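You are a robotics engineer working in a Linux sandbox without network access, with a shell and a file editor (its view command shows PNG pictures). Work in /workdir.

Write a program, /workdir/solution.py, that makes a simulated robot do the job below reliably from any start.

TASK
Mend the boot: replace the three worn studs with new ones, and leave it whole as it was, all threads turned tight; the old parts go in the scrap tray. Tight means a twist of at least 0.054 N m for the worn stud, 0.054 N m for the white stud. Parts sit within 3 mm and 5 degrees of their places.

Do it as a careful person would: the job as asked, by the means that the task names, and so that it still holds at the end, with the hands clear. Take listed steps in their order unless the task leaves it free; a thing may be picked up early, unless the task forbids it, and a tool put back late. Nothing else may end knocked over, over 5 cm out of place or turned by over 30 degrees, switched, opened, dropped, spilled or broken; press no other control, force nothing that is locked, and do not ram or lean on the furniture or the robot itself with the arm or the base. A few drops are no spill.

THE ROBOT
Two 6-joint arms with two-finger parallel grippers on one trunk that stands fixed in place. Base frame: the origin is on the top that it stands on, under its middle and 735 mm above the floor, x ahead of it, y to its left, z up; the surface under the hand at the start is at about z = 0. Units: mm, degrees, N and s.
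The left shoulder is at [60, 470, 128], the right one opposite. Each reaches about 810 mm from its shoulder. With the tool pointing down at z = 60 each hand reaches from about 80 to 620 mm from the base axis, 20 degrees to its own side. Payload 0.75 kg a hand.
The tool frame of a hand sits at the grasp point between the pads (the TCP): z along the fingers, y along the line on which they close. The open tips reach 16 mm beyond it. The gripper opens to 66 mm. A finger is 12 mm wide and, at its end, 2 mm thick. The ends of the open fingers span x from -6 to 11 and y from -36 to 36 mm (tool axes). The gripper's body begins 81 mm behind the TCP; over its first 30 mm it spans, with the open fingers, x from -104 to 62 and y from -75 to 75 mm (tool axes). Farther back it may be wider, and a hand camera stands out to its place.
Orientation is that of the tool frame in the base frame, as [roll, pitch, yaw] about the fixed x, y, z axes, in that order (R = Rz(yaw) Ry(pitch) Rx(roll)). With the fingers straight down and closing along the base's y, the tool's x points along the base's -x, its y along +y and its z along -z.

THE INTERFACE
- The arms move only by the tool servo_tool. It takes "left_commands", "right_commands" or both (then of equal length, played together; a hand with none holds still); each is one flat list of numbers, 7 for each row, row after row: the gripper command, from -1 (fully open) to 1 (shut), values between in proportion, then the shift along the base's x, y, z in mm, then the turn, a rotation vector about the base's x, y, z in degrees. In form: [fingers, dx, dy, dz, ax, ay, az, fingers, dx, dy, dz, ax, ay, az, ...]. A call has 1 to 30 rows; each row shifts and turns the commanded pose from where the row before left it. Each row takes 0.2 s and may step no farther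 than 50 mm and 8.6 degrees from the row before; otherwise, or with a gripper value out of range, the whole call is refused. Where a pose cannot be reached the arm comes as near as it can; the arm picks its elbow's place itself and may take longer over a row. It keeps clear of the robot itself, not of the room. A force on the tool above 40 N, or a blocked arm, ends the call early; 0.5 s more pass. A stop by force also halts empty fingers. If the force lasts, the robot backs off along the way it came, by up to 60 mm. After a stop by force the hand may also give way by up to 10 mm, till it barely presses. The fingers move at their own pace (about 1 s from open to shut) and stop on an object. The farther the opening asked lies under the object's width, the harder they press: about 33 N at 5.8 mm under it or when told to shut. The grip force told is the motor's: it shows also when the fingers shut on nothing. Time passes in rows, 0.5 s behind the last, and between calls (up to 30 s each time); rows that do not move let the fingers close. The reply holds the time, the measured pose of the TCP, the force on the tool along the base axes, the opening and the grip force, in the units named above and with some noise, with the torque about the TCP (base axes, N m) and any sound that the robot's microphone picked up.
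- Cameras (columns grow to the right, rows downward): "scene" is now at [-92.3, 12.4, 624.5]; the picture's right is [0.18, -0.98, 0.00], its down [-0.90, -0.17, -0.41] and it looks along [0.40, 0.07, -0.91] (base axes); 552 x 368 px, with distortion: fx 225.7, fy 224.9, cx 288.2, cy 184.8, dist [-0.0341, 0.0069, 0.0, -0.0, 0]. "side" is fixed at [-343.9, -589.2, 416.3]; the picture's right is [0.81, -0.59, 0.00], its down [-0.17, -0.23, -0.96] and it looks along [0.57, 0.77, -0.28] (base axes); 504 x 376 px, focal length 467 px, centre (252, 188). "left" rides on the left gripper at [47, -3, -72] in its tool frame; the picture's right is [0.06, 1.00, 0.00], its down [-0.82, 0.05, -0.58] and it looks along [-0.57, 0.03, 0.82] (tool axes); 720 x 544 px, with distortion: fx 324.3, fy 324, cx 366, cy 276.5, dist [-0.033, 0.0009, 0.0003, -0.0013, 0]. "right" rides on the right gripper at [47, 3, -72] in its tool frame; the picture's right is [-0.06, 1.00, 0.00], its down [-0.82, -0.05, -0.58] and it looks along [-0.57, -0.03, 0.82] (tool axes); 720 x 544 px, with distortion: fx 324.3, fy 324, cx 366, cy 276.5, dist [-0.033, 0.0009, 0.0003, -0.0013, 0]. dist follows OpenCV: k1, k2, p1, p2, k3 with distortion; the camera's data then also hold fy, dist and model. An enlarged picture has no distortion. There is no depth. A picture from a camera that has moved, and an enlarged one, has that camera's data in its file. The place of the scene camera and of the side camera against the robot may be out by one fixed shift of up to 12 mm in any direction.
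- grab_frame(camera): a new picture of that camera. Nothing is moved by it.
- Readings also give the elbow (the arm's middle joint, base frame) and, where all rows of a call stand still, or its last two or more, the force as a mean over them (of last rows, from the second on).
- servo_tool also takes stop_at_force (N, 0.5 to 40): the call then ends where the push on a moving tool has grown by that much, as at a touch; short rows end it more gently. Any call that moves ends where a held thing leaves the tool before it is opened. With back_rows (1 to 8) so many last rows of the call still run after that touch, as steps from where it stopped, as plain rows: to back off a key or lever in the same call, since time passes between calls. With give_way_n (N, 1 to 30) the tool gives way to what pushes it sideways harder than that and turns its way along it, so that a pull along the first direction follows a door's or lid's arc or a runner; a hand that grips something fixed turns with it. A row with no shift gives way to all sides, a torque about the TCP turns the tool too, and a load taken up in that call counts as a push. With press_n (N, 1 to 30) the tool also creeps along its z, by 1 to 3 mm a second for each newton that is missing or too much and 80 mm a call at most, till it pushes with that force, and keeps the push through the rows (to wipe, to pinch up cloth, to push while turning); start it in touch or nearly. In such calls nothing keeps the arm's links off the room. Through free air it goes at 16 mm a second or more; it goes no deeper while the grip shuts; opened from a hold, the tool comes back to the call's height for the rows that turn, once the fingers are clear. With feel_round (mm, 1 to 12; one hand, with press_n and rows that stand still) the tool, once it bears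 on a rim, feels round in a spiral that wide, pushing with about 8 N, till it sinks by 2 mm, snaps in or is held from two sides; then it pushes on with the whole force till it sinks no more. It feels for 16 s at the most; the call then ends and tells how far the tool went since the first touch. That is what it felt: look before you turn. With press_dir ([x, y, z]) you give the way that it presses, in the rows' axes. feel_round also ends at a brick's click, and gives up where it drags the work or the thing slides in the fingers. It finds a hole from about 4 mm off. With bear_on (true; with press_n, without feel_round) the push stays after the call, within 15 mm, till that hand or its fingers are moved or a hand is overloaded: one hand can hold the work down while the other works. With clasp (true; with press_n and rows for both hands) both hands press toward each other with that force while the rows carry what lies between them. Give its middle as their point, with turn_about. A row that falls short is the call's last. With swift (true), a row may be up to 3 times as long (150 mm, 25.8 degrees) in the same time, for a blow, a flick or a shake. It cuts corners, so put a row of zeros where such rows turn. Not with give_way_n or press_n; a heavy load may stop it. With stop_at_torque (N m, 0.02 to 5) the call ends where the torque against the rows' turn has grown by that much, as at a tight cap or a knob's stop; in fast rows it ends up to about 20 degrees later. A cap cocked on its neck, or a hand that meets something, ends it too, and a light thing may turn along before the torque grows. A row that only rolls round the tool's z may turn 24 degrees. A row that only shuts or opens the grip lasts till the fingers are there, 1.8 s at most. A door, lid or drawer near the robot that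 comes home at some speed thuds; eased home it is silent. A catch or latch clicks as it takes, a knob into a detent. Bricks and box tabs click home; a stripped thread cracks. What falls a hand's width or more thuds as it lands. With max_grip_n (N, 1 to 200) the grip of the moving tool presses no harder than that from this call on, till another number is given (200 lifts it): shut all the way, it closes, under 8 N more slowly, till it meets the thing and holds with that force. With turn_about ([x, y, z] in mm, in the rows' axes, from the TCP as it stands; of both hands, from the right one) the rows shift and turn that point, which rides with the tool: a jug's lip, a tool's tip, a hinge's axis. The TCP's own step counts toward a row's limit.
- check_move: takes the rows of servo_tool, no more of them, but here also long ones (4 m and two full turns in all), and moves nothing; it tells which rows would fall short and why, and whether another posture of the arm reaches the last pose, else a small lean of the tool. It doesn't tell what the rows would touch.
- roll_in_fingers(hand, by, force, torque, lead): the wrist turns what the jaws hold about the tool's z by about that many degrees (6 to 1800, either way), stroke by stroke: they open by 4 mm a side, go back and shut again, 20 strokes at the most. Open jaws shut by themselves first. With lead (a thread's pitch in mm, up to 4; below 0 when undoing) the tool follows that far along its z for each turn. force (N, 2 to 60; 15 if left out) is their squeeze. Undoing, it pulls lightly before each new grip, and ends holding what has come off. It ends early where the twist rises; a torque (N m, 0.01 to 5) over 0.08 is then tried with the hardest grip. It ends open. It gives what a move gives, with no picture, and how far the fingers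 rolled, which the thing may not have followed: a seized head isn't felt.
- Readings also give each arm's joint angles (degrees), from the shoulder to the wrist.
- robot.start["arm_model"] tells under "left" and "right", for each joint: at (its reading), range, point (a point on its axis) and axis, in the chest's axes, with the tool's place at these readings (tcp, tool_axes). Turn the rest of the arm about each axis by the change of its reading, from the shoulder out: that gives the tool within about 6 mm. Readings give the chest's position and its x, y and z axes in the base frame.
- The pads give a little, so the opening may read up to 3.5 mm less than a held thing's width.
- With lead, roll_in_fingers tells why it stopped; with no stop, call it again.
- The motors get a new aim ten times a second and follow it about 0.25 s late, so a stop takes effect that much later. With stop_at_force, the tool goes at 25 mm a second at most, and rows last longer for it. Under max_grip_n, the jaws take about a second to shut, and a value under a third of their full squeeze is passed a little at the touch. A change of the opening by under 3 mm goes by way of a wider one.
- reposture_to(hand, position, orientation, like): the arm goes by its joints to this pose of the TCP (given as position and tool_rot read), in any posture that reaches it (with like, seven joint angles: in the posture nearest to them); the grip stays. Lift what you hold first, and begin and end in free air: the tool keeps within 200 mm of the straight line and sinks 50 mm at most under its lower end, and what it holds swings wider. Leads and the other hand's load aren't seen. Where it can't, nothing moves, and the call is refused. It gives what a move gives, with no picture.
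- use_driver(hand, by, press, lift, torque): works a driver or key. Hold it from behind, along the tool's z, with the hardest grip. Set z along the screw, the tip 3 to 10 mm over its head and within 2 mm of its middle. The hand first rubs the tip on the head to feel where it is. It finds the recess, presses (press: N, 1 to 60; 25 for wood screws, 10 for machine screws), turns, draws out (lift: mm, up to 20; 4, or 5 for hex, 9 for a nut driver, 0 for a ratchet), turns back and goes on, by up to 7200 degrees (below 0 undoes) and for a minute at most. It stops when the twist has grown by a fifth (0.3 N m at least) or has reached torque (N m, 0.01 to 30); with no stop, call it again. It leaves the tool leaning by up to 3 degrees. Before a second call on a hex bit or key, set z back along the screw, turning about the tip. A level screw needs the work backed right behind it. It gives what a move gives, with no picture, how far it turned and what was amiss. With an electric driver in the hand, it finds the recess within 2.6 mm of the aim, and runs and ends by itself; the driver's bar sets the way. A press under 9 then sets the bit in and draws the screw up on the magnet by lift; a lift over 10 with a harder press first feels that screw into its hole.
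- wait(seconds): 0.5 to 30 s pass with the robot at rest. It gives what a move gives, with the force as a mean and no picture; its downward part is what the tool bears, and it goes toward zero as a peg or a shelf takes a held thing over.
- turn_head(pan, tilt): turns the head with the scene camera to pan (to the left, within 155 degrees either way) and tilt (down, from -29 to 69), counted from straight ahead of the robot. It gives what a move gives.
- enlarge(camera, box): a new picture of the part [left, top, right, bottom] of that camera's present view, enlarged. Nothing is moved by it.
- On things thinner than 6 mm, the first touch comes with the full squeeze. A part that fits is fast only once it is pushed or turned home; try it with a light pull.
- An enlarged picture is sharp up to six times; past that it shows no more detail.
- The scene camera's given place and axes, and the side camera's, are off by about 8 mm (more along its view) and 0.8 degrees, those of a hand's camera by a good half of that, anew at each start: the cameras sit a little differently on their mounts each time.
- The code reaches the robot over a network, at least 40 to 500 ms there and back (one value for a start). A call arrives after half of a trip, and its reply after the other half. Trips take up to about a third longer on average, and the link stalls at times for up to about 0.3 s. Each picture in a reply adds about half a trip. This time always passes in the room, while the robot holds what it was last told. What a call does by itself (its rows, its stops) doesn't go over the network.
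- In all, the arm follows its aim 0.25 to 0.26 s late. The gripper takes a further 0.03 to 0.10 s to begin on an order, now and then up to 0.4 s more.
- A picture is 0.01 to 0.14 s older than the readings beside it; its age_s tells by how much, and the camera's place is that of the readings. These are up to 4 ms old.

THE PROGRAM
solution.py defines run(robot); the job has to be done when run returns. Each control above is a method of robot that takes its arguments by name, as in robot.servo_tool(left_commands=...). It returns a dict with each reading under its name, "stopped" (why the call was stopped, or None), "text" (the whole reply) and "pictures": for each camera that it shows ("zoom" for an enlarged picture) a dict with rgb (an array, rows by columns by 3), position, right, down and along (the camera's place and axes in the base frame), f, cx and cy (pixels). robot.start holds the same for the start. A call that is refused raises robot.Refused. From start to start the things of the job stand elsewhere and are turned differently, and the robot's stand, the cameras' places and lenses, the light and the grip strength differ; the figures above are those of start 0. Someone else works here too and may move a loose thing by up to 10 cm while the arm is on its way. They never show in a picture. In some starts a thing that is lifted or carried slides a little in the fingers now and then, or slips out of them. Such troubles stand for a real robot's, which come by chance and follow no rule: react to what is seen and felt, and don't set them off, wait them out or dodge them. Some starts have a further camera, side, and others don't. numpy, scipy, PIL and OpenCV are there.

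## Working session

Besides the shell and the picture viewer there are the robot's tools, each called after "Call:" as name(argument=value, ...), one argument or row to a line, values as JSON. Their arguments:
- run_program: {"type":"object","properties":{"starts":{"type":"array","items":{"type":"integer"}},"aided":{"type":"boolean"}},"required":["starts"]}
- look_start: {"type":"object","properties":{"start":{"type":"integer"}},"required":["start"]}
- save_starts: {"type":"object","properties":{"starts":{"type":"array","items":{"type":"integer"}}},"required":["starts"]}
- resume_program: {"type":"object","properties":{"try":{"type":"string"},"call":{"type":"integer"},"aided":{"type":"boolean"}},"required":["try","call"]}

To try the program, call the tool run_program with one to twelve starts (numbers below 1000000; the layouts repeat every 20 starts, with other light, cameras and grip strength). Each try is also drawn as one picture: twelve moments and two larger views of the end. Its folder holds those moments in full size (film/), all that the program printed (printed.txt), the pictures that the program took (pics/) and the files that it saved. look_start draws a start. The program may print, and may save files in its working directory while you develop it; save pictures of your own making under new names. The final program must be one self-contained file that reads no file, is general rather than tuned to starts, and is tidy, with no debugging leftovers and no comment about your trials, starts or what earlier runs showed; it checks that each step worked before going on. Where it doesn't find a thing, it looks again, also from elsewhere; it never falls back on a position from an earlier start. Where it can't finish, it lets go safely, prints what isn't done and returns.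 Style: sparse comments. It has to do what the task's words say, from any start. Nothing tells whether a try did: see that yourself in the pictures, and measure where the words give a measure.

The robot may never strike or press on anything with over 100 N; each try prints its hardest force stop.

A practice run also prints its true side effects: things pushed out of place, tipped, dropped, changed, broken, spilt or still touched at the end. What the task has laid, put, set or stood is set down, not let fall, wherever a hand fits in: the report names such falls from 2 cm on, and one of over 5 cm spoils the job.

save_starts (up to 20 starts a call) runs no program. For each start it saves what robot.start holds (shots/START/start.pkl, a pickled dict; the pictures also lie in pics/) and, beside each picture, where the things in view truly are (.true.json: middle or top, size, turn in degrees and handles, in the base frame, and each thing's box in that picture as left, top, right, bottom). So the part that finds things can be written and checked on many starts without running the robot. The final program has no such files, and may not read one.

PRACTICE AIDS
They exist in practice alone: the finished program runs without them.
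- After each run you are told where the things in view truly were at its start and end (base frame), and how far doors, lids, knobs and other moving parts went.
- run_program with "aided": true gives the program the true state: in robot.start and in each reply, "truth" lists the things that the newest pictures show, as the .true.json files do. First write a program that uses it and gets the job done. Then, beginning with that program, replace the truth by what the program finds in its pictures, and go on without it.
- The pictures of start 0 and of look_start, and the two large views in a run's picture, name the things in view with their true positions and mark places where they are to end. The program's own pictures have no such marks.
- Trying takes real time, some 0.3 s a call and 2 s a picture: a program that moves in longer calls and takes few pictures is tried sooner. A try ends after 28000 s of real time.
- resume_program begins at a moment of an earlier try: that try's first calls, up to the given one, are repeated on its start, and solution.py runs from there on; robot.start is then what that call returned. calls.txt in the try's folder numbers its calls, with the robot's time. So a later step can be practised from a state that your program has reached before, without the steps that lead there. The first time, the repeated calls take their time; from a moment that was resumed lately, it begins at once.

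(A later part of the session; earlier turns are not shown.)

```bash
cd /workdir/dev; cat p1.py
```

```text
"""Replaces the worn studs of a football boot with two soft arms, guided by the hand cameras."""
from itertools import product

import cv2
import numpy as np
from scipy.ndimage import map_coordinates
from scipy.spatial.transform import Rotation

UP = np.array([0.0, 0.0, 1.0])
DOWN = np.diag([-1.0, 1.0, -1.0])

# The parts, in mm. A stud's heights count from the underside of its hexagon.
FLATS, HEX_HEIGHT, SHANK, THREAD, PITCH = 16.4, 8.6, 5.0, 4.6, 1.0
CONES = {"new": [(7.8, HEX_HEIGHT), (5.5, 16.3), (4.0, 18.0)], "worn": [(7.7, HEX_HEIGHT), (6.8, 11.6)]}  # radius, height
BUSH_RADIUS, WORN_STUDS = 4.15, 3
SOLE_HEIGHT, BLOCK_HEIGHT, TRAY_HEIGHT, TRAY_FLOOR, BOARD_HEIGHT = 134.0, 24.0, 29.0, 12.0, 8.0
SOLE_SEATS = [(-23, -90), (29, -90), (-29, -32), (29, -32), (-21.5, 98), (21.5, 98)]
SOLE_WIDTHS = ([-130, -120, -100, -70, -35, 0, 30, 100, 120, 135], [0, 21, 37, 44, 44, 36, 33, 35, 27, 0])
BLOCK_SEATS = [(0, -47.1), (0, 0), (0, 47.1)]
BLOCK_SIZE, TRAY_SIZE = np.array([40.0, 140.0]), np.array([85.0, 110.0])

# The arms, in mm and degrees, joints from the shoulder out.
FULL_OPENING, TIP, WRIST, SPAN = 66.0, 16.0, 199.8, 592.0
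SAG = np.array([0, -0.9, -0.4, 0, 0, 0])
FRICTION = np.array([0.10, 0.65, 0.15, 0.22, 0.15, 0.15])
JOINTS, STRAIGHT_ELBOW, LINK = [0, 1, 3, 4, 5, 6], 11.3, 303.0
ELBOW_ROOM = {"left": 65.0, "right": 150.0}  # a wall stands close beside the left arm
PINCH = np.array([0.5, 0.0, TIP])
BODY = np.array([(x, side * y, z) for side in (-1, 1) for x, y, z in
                 ((62, 15, -60), (25, 75, -81), (-25, 75, -81), (-104, 25, -81), (-65, 25, -81), (15, 45, -40), (-20, 45, -40))])

# The work: mm, N and N m.
SAFE_HEIGHT, OPEN, GRIP_FORCE = 205.0, 29.0, 20.0
OVER_SOLE, OVER_BLOCK = 3.3, 1.0
PULL, PRESS = 8.0, 5.0
STOP_TORQUE, FINAL_TORQUE, WEDGED = 0.07, 0.13, 0.4

WARM, GREY, BLUE, EITHER = range(4)
CELL = 3.0
TABLE = np.stack(np.meshgrid(np.arange(-40, 620, CELL), np.arange(-480, 480, CELL), indexing="ij"), -1)


class Trouble(Exception):
    pass


def turn(vector):
    return Rotation.from_rotvec(np.array(vector, float), degrees=True).as_matrix()


def turn_of(matrix):
    return Rotation.from_matrix(matrix).as_rotvec(degrees=True)


def norm(v):
    return np.linalg.norm(v, axis=-1)


def wrap(angle, period=360.0):
    return (angle + period / 2) % period - period / 2


def ramp(value, low, high):
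    return np.clip((value - low) / (high - low), 0, 1).astype(np.float32)


def solve(residuals, start, spread, scale):
    """Robust least squares with a prior of the given spread round zero."""
    x = np.array(start, float)
    for _ in range(3):
        r = residuals(x)
        jacobian = np.array([(residuals(x + d) - r) / 1e-3 for d in np.eye(len(x)) * 1e-3]).T
        weighted = jacobian.T / (1 + (r / scale) ** 2)
        x -= np.linalg.solve(weighted @ jacobian + np.diag(spread ** -2.0), weighted @ r + x / spread ** 2)
    return x


class Camera:
    def __init__(self, picture, place=None, axes=None):
        self.picture = picture
        if place is None:
            place = np.array(picture["position"], float)
            axes = Rotation.from_matrix(np.c_[picture["right"], picture["down"], picture["along"]]).as_matrix()
        self.place, self.axes = place, axes
        self.focal = np.array([picture["f"], picture.get("fy", picture["f"])], float)
        self.centre = np.array([picture["cx"], picture["cy"]], float) - 0.5
        self.dist = np.array(picture.get("dist", np.zeros(5)), float)

    def carried(self, place, axes):
        return Camera(self.picture, place + axes @ self.place, axes @ self.axes)

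    def moved(self, step, pivot):
        spin = turn(step[3:])
        return self.carried(pivot + step[:3] - spin @ pivot, spin)

    def pixels(self, points):
        local = (np.asarray(points, float) - self.place) @ self.axes
        depth = np.maximum(local[..., 2], 1.0)
        x, y = local[..., 0] / depth, local[..., 1] / depth
        r2 = np.minimum(x * x + y * y, 4.0)
        k1, k2, p1, p2 = self.dist[:4]
        radial = 1 + k1 * r2 + k2 * r2 * r2
        bent = [x * radial + 2 * p1 * x * y + p2 * (r2 + 2 * x * x), y * radial + p1 * (r2 + 2 * y * y) + 2 * p2 * x * y]
        return np.stack(bent, -1) * self.focal + self.centre


def ring(radius, height, count, start=0.0):
    angle = np.radians(start) + np.arange(count) * 2 * np.pi / count
    return np.c_[radius * np.cos(angle), radius * np.sin(angle), np.full(count, height)]


def stud_solids(kind, yaw=0.0):
    corner = FLATS / np.sqrt(3)
    return [np.r_[ring(corner, 0, 6, yaw), ring(corner, HEX_HEIGHT, 6, yaw)],
            np.vstack([ring(radius, height, 16) for radius, height in CONES[kind]])]


def within(polygon, pixels, margin):
    side = np.roll(polygon, -1, 0) - polygon
    outward = side[:, ::-1] * [1, -1] / np.maximum(norm(side), 1e-6)[:, None]
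    return (((pixels[:, None] - polygon) * outward).sum(2) < margin).all(1)


def silhouette(camera, solids, gap=2.5):
    """Points on the outline of a union of convex solids, with their outward normals in the picture."""
    hulls = [s[cv2.convexHull(camera.pixels(s).astype(np.float32), returnPoints=False).ravel()] for s in solids]
    polygons = [camera.pixels(h) for h in hulls]
    points, normals = [], []
    for k, (hull, polygon) in enumerate(zip(hulls, polygons)):
        side = np.roll(polygon, -1, 0) - polygon
        run = np.r_[0, np.cumsum(norm(side))]
        at = np.arange(gap / 2, run[-1], max(gap, run[-1] / 200))
        i = np.searchsorted(run, at) - 1
        share = ((at - run[i]) / norm(side)[i])[:, None]
        free = np.ones(len(at), bool)
        for other in polygons[:k] + polygons[k + 1:]:
            free &= ~within(other, polygon[i] + side[i] * share, 0.5)
        points.append((hull[i] + (np.roll(hull, -1, 0) - hull)[i] * share)[free])
        normals.append((side[i, ::-1] * [1, -1] / norm(side)[i, None])[free])
    return np.vstack(points), np.vstack(normals)


def outlines(camera, parts):
    found = [(*silhouette(camera, solids), layer) for solids, layer in parts]
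    return (np.vstack([f[0] for f in found]), np.vstack([f[1] for f in found]),
            np.concatenate([np.full(len(f[0]), f[2]) for f in found]))


def finger_edges(camera, opening):
    """Points on the fingers' straight outer edges in the tool frame, with normals that point into the fingers."""
    lines = [((9.1, 0, TIP), (-1.0, 0, TIP), 8, -1), ((-1.0, 0, TIP), (-17.2, 4.5, TIP - 45), 20, -1),
             ((9.1, 1, TIP), (14.8, 13.5, TIP - 28), 20, 1)]
    points, normals = [], []
    for side in (-1, 1):
        for a, b, count, inward in lines:
            line = (np.linspace(a, b, count + 4)[2:-2] + [0, opening / 2 - 0.1, 0]) * [1, side, 1]
            along = np.diff(camera.pixels(line[[0, -1]]), axis=0)[0]
            points.append(line)
            normals += [along[::-1] * [-1, 1] / norm(along) * inward * side] * count
    return np.vstack(points), np.array(normals), np.full(len(normals), WARM)


def finger_mask(camera, opening):
    mask = np.zeros(camera.picture["rgb"].shape[:2], np.uint8)
    shape = np.array([(9, 0, 16), (-1, 0, 16), (-23, 6, -45), (-23, 80, -45), (16, 80, -18), (16, 16, -18), (9, 1.2, 16)])
    for side in (-1, 1):
        corners = camera.pixels((shape + [0, opening / 2, 0]) * [1, side, 1])
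        cv2.fillPoly(mask, [np.int32(np.clip(corners, -5000, 5000))], 1)
    return cv2.dilate(mask, np.ones((9, 9), np.uint8))


class View:
    """A picture in grey layers, in each of which some of the parts stand out bright; in the last, bright or dark."""

    def __init__(self, camera, mask=None):
        self.camera, self.rgb = camera, cv2.GaussianBlur(camera.picture["rgb"].astype(np.float32), (0, 0), 0.7)
        self.mask = np.zeros(self.rgb.shape[:2], np.uint8) if mask is None else mask
        red, _, blue = self.rgb.transpose(2, 0, 1) + 4
        self.layers = np.array([10 * np.sqrt(red + 1.5 * np.maximum(red - blue, 0)), 120 * np.log(blue / red),
                                10 * np.sqrt(blue), 15 * np.sqrt(red)])

    def shows(self, pixels):
        limit = np.array(self.mask.shape[::-1]) - 1
        at = np.int32(np.clip(pixels, 0, limit))
        return ((pixels > 4) & (pixels < limit - 4)).all(-1) & (self.mask[at[..., 1], at[..., 0]] == 0)

    def colours(self, points):
        pixels = self.camera.pixels(points)
        at = np.int32(pixels[self.shows(pixels)] + 0.5)
        return self.rgb[at[:, 1], at[:, 0]] + 4

    def edges(self, pixels, normals, layers, reach):
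        """Offset and steepness of the steepest fall of the picture along each normal."""
        steps = np.arange(-reach - 1, reach + 1.01, 0.5)
        line = pixels[:, None] + normals[:, None] * steps[:, None]
        at = np.array([line + (normals[:, ::-1] * [-k, k])[:, None] for k in (-1, 0, 1)])
        layer = np.broadcast_to(layers[:, None], at.shape[:3])
        profile = map_coordinates(self.layers, [layer, at[..., 1], at[..., 0]], order=1, mode="nearest").mean(0)
        fall = (profile[:, :-4] - profile[:, 4:]) / 2
        fall[layers == EITHER] = abs(fall[layers == EITHER])
        best = np.clip(fall.argmax(1), 1, fall.shape[1] - 2)
        before, peak, after = (fall[np.arange(len(best)), best + k] for k in (-1, 0, 1))
        fraction = np.clip((before - after) / (2 * np.minimum(before - 2 * peak + after, -1e-6)), -1, 1)
        return steps[2:-2][best] + 0.5 * fraction, np.where(peak >= np.maximum(before, after), peak, 0)

    def search(self, model, pivot, width, rolls=range(-4, 5), rises=(0,)):
        """The camera's step, of up to so many mm, that lays the model's outlines roughly on the picture."""
        soft = [cv2.GaussianBlur(layer, (0, 0), 2.5) for layer in self.layers]
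        slope = np.array([np.dstack([cv2.Sobel(s, -1, 1, 0), cv2.Sobel(s, -1, 0, 1)]) / 8 for s in soft])
        slope *= ((1 - self.mask) / (norm(slope) + 1))[..., None]
        slope[:, [0, -1]] = slope[:, :, [0, -1]] = 0
        steps = np.arange(-width, width + 0.1, 1 + width / 60)
        shifts = np.stack(np.meshgrid(steps, steps, [0]), -1).reshape(-1, 1, 3)
        best = (-1.0,)
        for roll in rolls:
            for rise in rises:
                trial = self.camera.moved(np.array([0, 0, rise, 0, 0, roll]), pivot)
                points, normals, layers = (a[::3] for a in model(trial))
                at = np.int32(np.clip(trial.pixels(points - shifts) + 0.5, 0, np.array(self.mask.shape[::-1]) - 1))
                score = -(slope[layers, at[..., 1], at[..., 0]] * normals).sum(2).mean(1)
                if score.max() > best[0]:
                    best = score.max(), np.r_[shifts[score.argmax(), 0] + UP * rise, 0, 0, roll]
        return best[1]

    def fit(self, model, pivot, spread, step=np.zeros(6), reaches=(10, 6, 4, 3, 2, 2)):
        """The camera's step that lays the outlines exactly on the picture, and the share of them that is met."""
        x, spread = np.r_[step, np.zeros(4)], np.r_[spread, 0.3, 0.3, 0.3, 0.01]  # the last four: blur swells the outlines
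        for reach in reaches:
            trial = self.camera.moved(x[:6], pivot)
            outline = model(trial)
            seen = self.shows(trial.pixels(outline[0]))
            if seen.sum() < 15:
                return x[:6], 0.0
            points, normals, layers = (a[seen] for a in outline)
            pixels = trial.pixels(points) + normals * x[6 + layers, None]
            offset, steepness = self.edges(pixels, normals, layers, reach)
            edge, weight = pixels + normals * offset[:, None], ramp(steepness, 0, 6)
            x = solve(lambda x: (((self.camera.moved(x[:6], pivot).pixels(points) - edge) * normals).sum(1) + x[6 + layers]) * weight,
                      x, spread, max(0.5, reach / 4))
        return x[:6], float(((abs(offset) < 1) & (weight > 0.4)).mean())

    def agreement(self, parts):
        points, normals, layers = outlines(self.camera, parts)
        pixels = self.camera.pixels(points)
        seen = self.shows(pixels)
        if seen.sum() < 12:
            return 0.0
        offset, steepness = self.edges(pixels[seen], normals[seen], layers[seen], 3)
        return float((ramp(steepness, 0, 6) / (1 + offset ** 2)).mean())

    def from_above(self, height):
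        pixels = self.camera.pixels(np.dstack([TABLE, np.full(TABLE.shape[:2], height)])).astype(np.float32)
        return cv2.remap(self.rgb, pixels[..., 0], pixels[..., 1], cv2.INTER_LINEAR) + 4, self.shows(pixels)


def match(zones, size, period):
    """The best (score, x, y, yaw) on the table for a thing, given maps of how well each of its zones is suited."""
    steps = np.arange(-size, size + 1, CELL)
    grid = np.stack(np.meshgrid(steps, steps, indexing="ij"), -1)
    best, best_yaw = np.zeros(TABLE.shape[:2]), np.zeros(TABLE.shape[:2])
    for yaw in np.arange(-period / 2, period / 2, 3.0):
        local, score = grid @ turn(UP * yaw)[:2, :2], 1.0
        for suited, zone in zones:
            kernel = zone(local).astype(np.float32)
            score = score * cv2.filter2D(suited, -1, kernel / kernel.sum(), borderType=cv2.BORDER_CONSTANT)
        best, best_yaw = np.maximum(best, score), np.where(score > best, yaw, best_yaw)
    at = np.unravel_index(best.argmax(), best.shape)
    return best[at], *TABLE[at], best_yaw[at]


def beyond(local, size):
    return (abs(local) - size / 2).max(-1)


def nearest(local, spots):
    return norm(local[..., None, :] - np.array(spots)).min(-1)


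def find_boot(view):
    rgb, seen = view.from_above(SOLE_HEIGHT + 4)
    red = rgb[..., 0] / np.percentile(rgb[seen][:, 0], 80)
    dark = ramp(red, 0.66, 0.52) * seen
    spots = ramp(cv2.morphologyEx(red, cv2.MORPH_TOPHAT, np.ones((9, 9))), 0.03, 0.2)

    def past_rim(local):
        return np.maximum(abs(local[..., 0]) - np.interp(local[..., 1], *SOLE_WIDTHS), abs(local[..., 1] - 2.5) - 132.5)

    return match([(dark, lambda p: (past_rim(p) < -3) & (nearest(p, SOLE_SEATS) > 15)),
                  (1 - dark, lambda p: abs(past_rim(p) - 10) < 6),
                  (spots, lambda p: nearest(p, SOLE_SEATS) < 7)], 150, 360)


def find_block(view):
    rgb, seen = view.from_above(BLOCK_HEIGHT - 3)
    hue = np.log(rgb[..., 1] / rgb[..., 2])
    yellow = ramp(hue - np.median(hue[seen]), 0.1, 0.3) * seen
    return match([(yellow, lambda p: (beyond(p, BLOCK_SIZE) < 0) & (nearest(p, BLOCK_SEATS) > 14)),
                  (1 - yellow, lambda p: abs(beyond(p, BLOCK_SIZE) - 10) < 7)], 90, 180)


def find_tray(view):
    rgb, seen = view.from_above(TRAY_HEIGHT)
    light, hue = np.log(rgb[..., 1]), np.log(rgb[..., 0] / rgb[..., 1])
    lines = cv2.morphologyEx(light, cv2.MORPH_CLOSE, np.ones((5, 5))) - cv2.morphologyEx(light, cv2.MORPH_OPEN, np.ones((5, 5)))
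    rim = ramp(lines, 0.04, 0.25) * seen
    plain = ramp(abs(hue - np.percentile(hue[seen], 25)), 0.3, 0.2) * ramp(light - np.percentile(light[seen], 80), -0.9, -0.6) * seen
    sides = [lambda p, k=k, s=s: (abs(beyond(p, TRAY_SIZE) + 3) < 3.5) & (s * p[..., k] > TRAY_SIZE[k] / 2 - 7) for k in (0, 1) for s in (-1, 1)]
    return match([(plain * (1 - rim), lambda p: beyond(p, TRAY_SIZE) < -16),
                  *[(0.2 + 0.8 * rim, side) for side in sides]], 75, 180)


def scrap_in(view, middle, yaw):
    """The places of the studs in the tray: dark rings on its plain floor."""
    grid = np.mgrid[-36:37:1.5, -48:49:1.5, 0:1].reshape(3, -1).T
    spots = grid @ turn(UP * yaw).T + np.r_[middle[:2], TRAY_FLOOR + 8]
    pixels = view.camera.pixels(spots[:, None, None] + [ring(radius, 0, 16) for radius in (6, 7.5, 9, 12.5, 14)])
    light = np.log(map_coordinates(view.rgb[..., 2] + 4, [pixels[..., 1], pixels[..., 0]], order=1, mode="nearest"))
    contrast = np.minimum(light[:, 3:].max(1), np.percentile(light, 60)) - light[:, :3].min(1)
    score = np.percentile(contrast, 20, axis=1) * view.shows(pixels[:, 0]).all(1)
    found = []
    while score.max() > 0.23:
        found.append(spots[score.argmax(), :2])
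        score[norm(spots[:, :2] - found[-1]) < 15] = 0
    return np.reshape(found, (-1, 2))
```

```bash
cd /workdir/dev; cat p2.py
```

```text
from p1 import *  #D
from dbg import *  #D
class Seat:
    """A hole for a stud, and the kind of stud that is in it, if any."""

    def __init__(self, holder, offset):
        self.holder, self.offset = holder, np.array([*offset, 0.0])
        self.kind, self.yaw, self.rise, self.tight = "unknown", 0.0, 0.0, True
        self.lean = {}  # by how much each hand has to lean to work here

    @property
    def place(self):
        return self.holder.place + turn(UP * self.holder.yaw) @ self.offset

    def parts(self):
        if self.kind is None:
            return [([ring(BUSH_RADIUS, 0, 16) + self.place], WARM)] if self.holder.threaded else []
        solids = stud_solids("new" if self.kind == "new" else "worn", self.holder.yaw + self.yaw)
        layer = GREY if not self.holder.threaded else BLUE if self.kind == "new" else WARM
        return [([s + self.place + UP * self.rise for s in solids], layer)]

    def measure(self, view, name, values):
        """Keeps the one of these values for yaw or rise that suits the picture best."""
        old, scores = getattr(self, name), []
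        for value in values:
            setattr(self, name, value)
            scores.append(view.agreement(self.parts()))
        setattr(self, name, values[np.argmax(scores)] if max(scores) > 0.3 else old)
        return max(scores)

    def kind_shown(self, view):
        zones = np.r_[ring(2, 10, 8), ring(5, 10, 16), ring(7, HEX_HEIGHT, 16)] + self.place, ring(3.4, 0, 16) + self.place
        body, bush, ground = (np.log(view.colours(zone)) for zone in (*zones, self.holder.surface()))
        if min(len(body), len(bush), len(ground)) < 12:
            return self.kind
        bright = np.percentile(body[:, 2], 80) - np.median(ground[:, 2])
        body, bush = (np.median(c, 0) - np.median(ground, 0) for c in (body, bush))
        log("   colour", self.offset[:2], self.kind, body, bush, bright - 3 * (body[0] - body[2]))  #D
        if not self.holder.threaded:
            return "new" if body[2] - body[0] > 0.25 else None
        if bush[1] - bush[2] > 0.45 and bush[1] > body[1] + 0.15:
            return None
        return "new" if bright - 3 * (body[0] - body[2]) > 0.4 else "worn"


class Holder:
    """The boot, or the block that holds the new studs."""

    def __init__(self, name, height, offsets, finder):
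        self.name, self.height, self.finder, self.threaded = name, height, finder, name == "boot"
        self.place, self.yaw = None, 0.0
        self.frames = {}  # for each hand that has seen it: that hand's shift and spin
        self.seats = [Seat(self, offset) for offset in offsets]

    def model(self, camera):
        parts = [part for seat in self.seats for part in seat.parts()]
        if not self.threaded:
            corners = np.array([(x, y, 0) for x in (-0.5, 0.5) for y in (-0.5, 0.5)]) * [*BLOCK_SIZE, 0]
            parts.append(([corners @ turn(UP * self.yaw).T + self.place], WARM))
        return outlines(camera, parts)

    def surface(self):
        """Points on the holder's top, clear of its seats."""
        wide, long, low = (22, 110, -3) if self.threaded else (16, 66, 0)
        points = np.array([(x, y, low) for x in range(-wide, wide + 1, 4) for y in range(-long, long + 1, 4)])
        points = points[nearest(points[:, :2], [seat.offset[:2] for seat in self.seats]) > 17]
        return points @ turn(UP * self.yaw).T + self.place

    def holding(self, kind):
        return [seat for seat in self.seats if seat.kind == kind]


class Load:
    """A held stud, placed in the tool's frame: as it was gripped, and as it was last seen."""

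    def __init__(self, kind, place, along):
        along = along * [1, 0, 1] / norm(along[[0, 2]])
        self.kind, self.yaw = kind, 0.0
        self.place, self.axes = self.gripped = place * [1, 0, 1], np.c_[np.cross([0, 1, 0], along), [0, 1, 0], along]

    def parts(self):
        hexagon, cone = (solid @ self.axes.T + self.place for solid in stud_solids(self.kind, self.yaw))
        return [([hexagon, cone], EITHER), ([hexagon[6:], cone], EITHER), ([cone[-16:]], EITHER)]

    def centred(self):
        return abs(self.place[0] - PINCH[0]) < 2.5 and abs(self.axes[0, 2]) < np.sin(np.radians(3))

    def measure(self, view, on_flats):
        """Finds how far the stud has slid and turned in the fingers."""
        def score(aside, slide, yaw):
            self.place, self.axes, self.yaw = self.gripped[0] + self.gripped[1] @ [aside, 0, -slide], self.gripped[1], yaw
            return view.agreement(self.parts()) - 0.008 * norm(self.place - before[0])

        before = self.place, self.axes, self.yaw
        slides, yaws = (range(-4, 10), [0]) if on_flats else (range(2, 16), range(-30, 30, 12))
        best = max(product(np.arange(-5, 5.1, 0.5), slides, yaws), key=lambda trial: score(*trial))
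        score(*best)
        parts, pivot = self.parts(), self.place + self.axes[:, 2] * 4
        step, met = view.fit(lambda c: outlines(c, parts), pivot, [0.5, 0.3, 1.5, 0.5, 2, 2], reaches=(4, 3, 2, 2))
        back = turn(step[3:] * [0, 1, 0]).T
        self.place, self.axes = pivot + back @ (self.place - pivot - step[:3]), back @ self.axes
        log("   load", best, step, round(met, 2), self.place, np.degrees(self.axes[0, 2]).round(1))  #D
        if met < 0.4:
            self.place, self.axes, self.yaw = before


class Hand:
    """One arm. Its aim is the commanded joints; shift and spin carry its readings over to what its camera sees."""

    def __init__(self, robot, side):
        self.robot, self.side, self.state = robot, side, robot.start
        model, chest = robot.start["arm_model"][side], np.array(robot.start["chest position"], float)
        self.home = np.array(model["at"])[JOINTS]
        self.points, self.axes = np.array(model["point"])[JOINTS] + chest, np.array(model["axis"])[JOINTS]
        self.axes /= norm(self.axes)[:, None]
        self.home_pose = np.array(model["tcp"]) + chest, Rotation.from_matrix(np.array(model["tool_axes"]).T).as_matrix()
        self.shoulder = self.points[1]
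        camera, (place, axes) = Camera(robot.start["pictures"][side]), self.reading()
        self.mount = axes.T @ (camera.place - place), axes.T @ camera.axes
        self.shift, self.spin = np.zeros(3), np.eye(3)
        self.lag = np.array([SAG - FRICTION, SAG + FRICTION])  # of each joint behind its aim, going down and going up
        self.lags = {}
        self.grip, self.aim = -1.0, None
        self.load = None

    def read(self, name):
        return np.array(self.state[f"{self.side}_{name}"], float)

    def reading(self):
        return self.read("position"), Rotation.from_euler("xyz", self.read("tool_rot"), degrees=True).as_matrix()

    def joints(self):
        return self.inverse(*self.reading(), self.read("joint angles")[JOINTS])

    def pose(self):
        place, axes = self.reading()
        return place + self.shift, self.spin @ axes

    def yaw(self):
        jaws = self.pose()[1][:, 1]
        return np.degrees(np.arctan2(-jaws[0], jaws[1]))

    def bearing(self, place):
        """The tool's yaw at this place with the wrist unrolled."""
        out, jaws = place - self.shift - self.shoulder, self.spin[:, 1]
        return np.degrees(np.arctan2(out[1], out[0]) + np.arctan2(-jaws[0], jaws[1]))

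    def twist(self):
        return -self.read("torque") @ self.reading()[1][:, 2]

    def holds(self):
        return self.grip == 1 and 6 < self.read("grip_width") < 26

    def has_flats(self):
        return FLATS - 1.7 < self.read("grip_width") < FLATS + 0.2

    def forward(self, joints):
        spin, shift, axes, points = np.eye(3), np.zeros(3), [], []
        for axis, point, step in zip(self.axes, self.points, turn(self.axes * (joints - self.home)[:, None])):
            axes.append(spin @ axis)
            points.append(spin @ point + shift)
            spin, shift = spin @ step, shift + spin @ (point - step @ point)
        place = spin @ self.home_pose[0] + shift
        jacobian = np.r_[np.radians(np.cross(axes, place - np.array(points))).T, np.array(axes).T]
        return place, spin @ self.home_pose[1], jacobian

    def inverse(self, place, axes, joints):
        for _ in range(40):
            here, facing, jacobian = self.forward(joints)
            step = np.linalg.solve(jacobian, np.r_[place - here, turn_of(axes @ facing.T)])
            joints = joints + step / max(1, abs(step[:5]).max() / 12)
            joints[2] = max(joints[2], STRAIGHT_ELBOW + 3)
            if abs(step).max() < 0.01:
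                break
        return joints

    def overreach(self, place, axes, slack=0.0):
        """The turn by which the tool has to lean for the arm to neither stretch nor fold too far at this pose, as it is read."""
        level = (place - self.shoulder) * [1, 1, 0]
        level /= norm(level)
        back = np.radians(STRAIGHT_ELBOW) - np.arcsin(min(0.6, ELBOW_ROOM[self.side] / LINK / max(abs(level[1]), 0.01)))
        elbow = self.shoulder + LINK * (np.sin(back) * level + np.cos(back) * UP)
        for centre, span, way in ((self.shoulder, SPAN + slack, 1), (elbow, LINK - slack, -1)):
            out, along = place - centre, axes[:, 2]
            allowed = np.arccos(np.clip((out @ out + WRIST ** 2 - span ** 2) / (2 * norm(out) * WRIST), -1, 1))
            excess, axis = np.arccos(along @ out / norm(out)) - allowed, np.cross(along, out)
            if excess * way > 0:
                return axis / norm(axis) * np.degrees(excess)
        return np.zeros(3)

    def as_read(self, place, axes):
        return place - self.shift, self.spin.T @ axes

    def reaches(self, place, axes, margin=0.0):
        return not self.overreach(*self.as_read(place, axes), -margin).any()

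    def joints_for(self, place, axes):
        place, axes = self.as_read(place, axes)
        joints = self.inverse(place, turn(self.overreach(place, axes)) @ axes, self.joints())
        return np.r_[joints[:5], wrap(joints[5])]

    def call(self, control, **arguments):
        self.state = getattr(self.robot, control)(**arguments)
        held(self)  #D

    def take_aim(self):
        """Commands the pose that the arm is in, so that the command is known."""
        self.aim = self.joints() + self.lag.mean(0)
        place, axes, _ = self.forward(self.aim)
        try:
            self.call("reposture_to", hand=self.side, position=place.tolist(), like=self.read("joint angles").tolist(),
                      orientation=Rotation.from_matrix(axes).as_euler("xyz", degrees=True).tolist())
        except self.robot.Refused:
            log("   refused aim")  #D
            self.aim = self.joints()

    def follow(self, aims, **options):
        """Leads the command through these joint angles. Returns why the arm was stopped, if it was."""
        rows, pose = [], self.forward(self.aim)
        for start, end in zip([self.aim, *aims], aims):
            goal, rolling = self.forward(end), abs(end - start)[:5].max() < 0.1
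            count = int(max(norm(goal[0] - pose[0]) / 44, norm(turn_of(goal[1] @ pose[1].T)) / (22 if rolling else 8))) + 1
            for joints in np.linspace(start, end, count + 1)[1:]:
                goal = self.forward(joints)
                rows.append([self.grip, *(goal[0] - pose[0]), *turn_of(goal[1] @ pose[1].T)])
                pose = goal
        for first in range(0, len(rows), 30):
            self.call("servo_tool", **{f"{self.side}_commands": np.ravel(rows[first:first + 30]).tolist()}, **options)
            stopped = self.state["stopped"]
            if stopped:
                log("   STOP", stopped)  #D
                self.take_aim()
                return stopped
        self.aim = np.array(aims[-1])
        return None

    def move(self, aims):
        stopped = self.follow(aims)
        if stopped:
            raise Trouble(f"the {self.side} arm was {stopped}")

    def set_opening(self, opening, **options):
        self.grip = float(np.clip(1 - 2 * opening / FULL_OPENING, -1, 1))
        self.follow([self.aim], **options)

    def rolled(self, angle):
        """Aims that roll the tool about its own axis by this angle of its joint."""
        return list(np.linspace(self.aim, self.aim + np.eye(6)[5] * angle, int(abs(angle) / 21) + 2)[1:])

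    def travel(self, place, axes, pace=35.0):
        goal = self.joints_for(place, axes) + self.lag.mean(0)
        path = self.rolled(goal[5] - self.aim[5]) if abs(goal[5] - self.aim[5]) > 45 else [self.aim]
        start, end = self.forward(path[-1])[0], self.forward(goal)[0]
        shares = np.linspace(0, 1, int(norm(end - start) / pace) + 3)[1:]
        for share, joints in [(s, path[-1] + (goal - path[-1]) * s) for s in (*shares[:-1], shares[-2:].mean(), 1)]:
            point, facing = start + (end - start) * share, self.forward(joints)[1]
            path.append(self.inverse(point, turn(self.overreach(point, facing, 1.5)) @ facing, joints))
        self.move(path)

    def gap_to(self, place, axes):
        (place, axes), (here, facing) = self.as_read(place, axes), self.reading()
        return np.r_[place - here, turn_of(turn(self.overreach(place, axes)) @ axes @ facing.T)]

    def led(self, wanted):
        """Aims that lead the joints through their friction and on by these angles."""
        start = self.joints()
        lag = np.where(wanted == 0, self.lag.mean(0), np.where(wanted > 0, self.lag[1], self.lag[0]))
        count = int(np.ceil(max(2, norm((self.forward(start)[2] @ wanted)[:3]) / 4, abs(wanted).max() / 2)))
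        return [start + lag + wanted * share for share in (*np.sin(np.linspace(0, np.pi / 2, count + 1)[1:]), 1)]

    def by_joints(self, used, gap):
        """The angles by which only these joints close the first so many parts of the gap."""
        wanted = np.zeros(6)
        wanted[used] = np.linalg.solve(self.forward(self.joints())[2][:len(used), used], gap[:len(used)])
        return wanted

    def push(self, height):
        """Pulls up or presses down by a spring's worth of so many mm. Returns how far the tool rose."""
        before, wanted = self.read("position"), self.by_joints([1, 3, 4], UP * height)
        self.move(self.led(wanted * (abs(wanted) > 0.2)))
        log("   push", round(height, 1), round((self.read("position") - before)[2], 1), self.read("grip_width"))  #D
        return (self.read("position") - before)[2]

    def lifts_freely(self):
        rises = []
        while len(rises) < 4 and sum(rises) < PULL and min(rises, default=1) >= 1:
            rises.append(self.push(PULL))
        return min(rises) >= 1

    def relax(self):
        self.move([self.joints() + self.lag.mean(0)])

    def let_go(self, opening=OPEN, relax=True):
        if relax:
            self.relax()
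        self.load = None
        self.set_opening(opening)

    def learn(self, wanted, short):
        """Corrects the joints' lag by how far they fell short of the wanted angles."""
        change = 0.8 * np.clip(short, -1, 1) - 0.5 * np.clip(short, -0.2, 0.2)
        self.lag += change * np.array([wanted <= 0, wanted >= 0])
        middle = np.clip(self.lag.mean(0), SAG - 1.2, SAG + 1.2)
        half = np.clip((self.lag[1] - self.lag[0]) / 2, 0.3 * FRICTION, FRICTION + 0.6)
        self.lag[:] = middle - half, middle + half

    def recall_lag(self, place):
        self.lag = self.lags.setdefault(round(norm((place - self.shoulder)[:2]) / 100), self.lag.copy())

    def settle(self, place, axes, across=0.6, along=1.2, lean=1.2):
        """Short moves, each with as few joints as will do, until the tool is at this pose."""
        def miss(gap):
            return max(norm(gap[:2]) / across, abs(gap[2]) / along, norm(gap[3:5]) / lean, abs(gap[5]) / 3)

        lag = self.lag.copy()
        for attempt in range(12):
            gap, start = self.gap_to(place, axes), self.joints()
            if miss(gap) < 1 + max(0, attempt - 5) / 6:
                log("   settled", attempt, gap)  #D
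                return
            options = [self.by_joints(used, gap) for used in ([3, 4], [1, 3, 4])]
            options = [wanted for wanted in options if miss(gap - self.forward(start)[2] @ wanted) < 0.9]
            wanted = options[0] if options else self.joints_for(place, axes) - start
            wanted[abs(wanted) < 0.05] = 0
            self.move(self.led(wanted) + [start + wanted + self.lag.mean(0)])
            log("      try", attempt, gap[:3], "want", wanted, "got", self.joints() - start, "lag", self.lag[:, [1, 2, 4]].T.ravel(), "q", start[1:3])  #D
            self.learn(wanted, start + wanted - self.joints())
        log("   unsettled", gap, self.lag)  #D
        self.lag[:] = lag
        raise Trouble(f"the {self.side} hand does not get to its place")

    def snapshot(self):
        return Camera(self.robot.grab_frame(camera=self.side)["pictures"][self.side], *self.mount)

    def calibrate(self):
        """Finds how the camera sits on its mount from the fingers' edges. Returns the share of them that is met."""
        camera, opening = self.snapshot(), float(self.read("grip_width"))
        step, met = View(camera).fit(lambda c: finger_edges(c, opening), camera.place, [3, 3, 3, 0.1, 0.1, 0.1],
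                                     reaches=(30, 25, 15, 8, 4, 3, 2))
        log("mount", self.side, step, met)  #D
        if met > 0.8:
            camera = camera.moved(step, camera.place)
            self.mount = camera.place, camera.axes
        return met

    def view(self):
        """A new picture, placed in the base frame. The pose of a held stud is measured anew in it."""
        camera = self.snapshot()
        view = View(camera, finger_mask(camera, float(self.read("grip_width"))))
        if self.load:
            self.load.measure(view, self.has_flats())
            corners = camera.pixels(np.vstack(self.load.parts()[0][0]))
            cv2.fillConvexPoly(view.mask, cv2.convexHull(np.int32(corners)), 1)
            view.mask = cv2.dilate(view.mask, np.ones((5, 5), np.uint8))
        view.camera = camera.carried(*self.pose())
        return view

    def look(self, holder, width=0):
        """Corrects the hand's pose, by up to so many mm, from a picture of the holder. Returns the picture if it is there."""
        view, pivot = self.view(), self.pose()[0]
        if width > 30:
            starts, spread = [view.search(holder.model, pivot, width, range(-10, 11, 2), (-10, 0, 10))], [10, 10, 10, 4, 4, 4]
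        elif width:
            starts, spread = [view.search(holder.model, pivot, w) for w in (width, width / 3)], [4, 4, 3, 0.7, 0.7, 1.5]
        else:
            starts, spread = [], [1.5, 1.5, 1.5, 0.4, 0.4, 0.6]
        step, met = max((view.fit(holder.model, pivot, spread, start) for start in [np.zeros(6), *starts]), key=lambda fit: fit[1])
        log("look", self.side, holder.name, step, round(met, 2), "->", self.shift + step[:3], turn_of(turn(step[3:]) @ self.spin))  #D
        keep(view, view.camera.moved(step, pivot), holder.model, self)  #D
        if met < (0.5 if width else 0.35):
            return None
        self.shift, self.spin = self.shift + step[:3], turn(step[3:]) @ self.spin
        holder.frames[self.side] = self.shift, self.spin
        view.camera = view.camera.moved(step, pivot)
        return view
```

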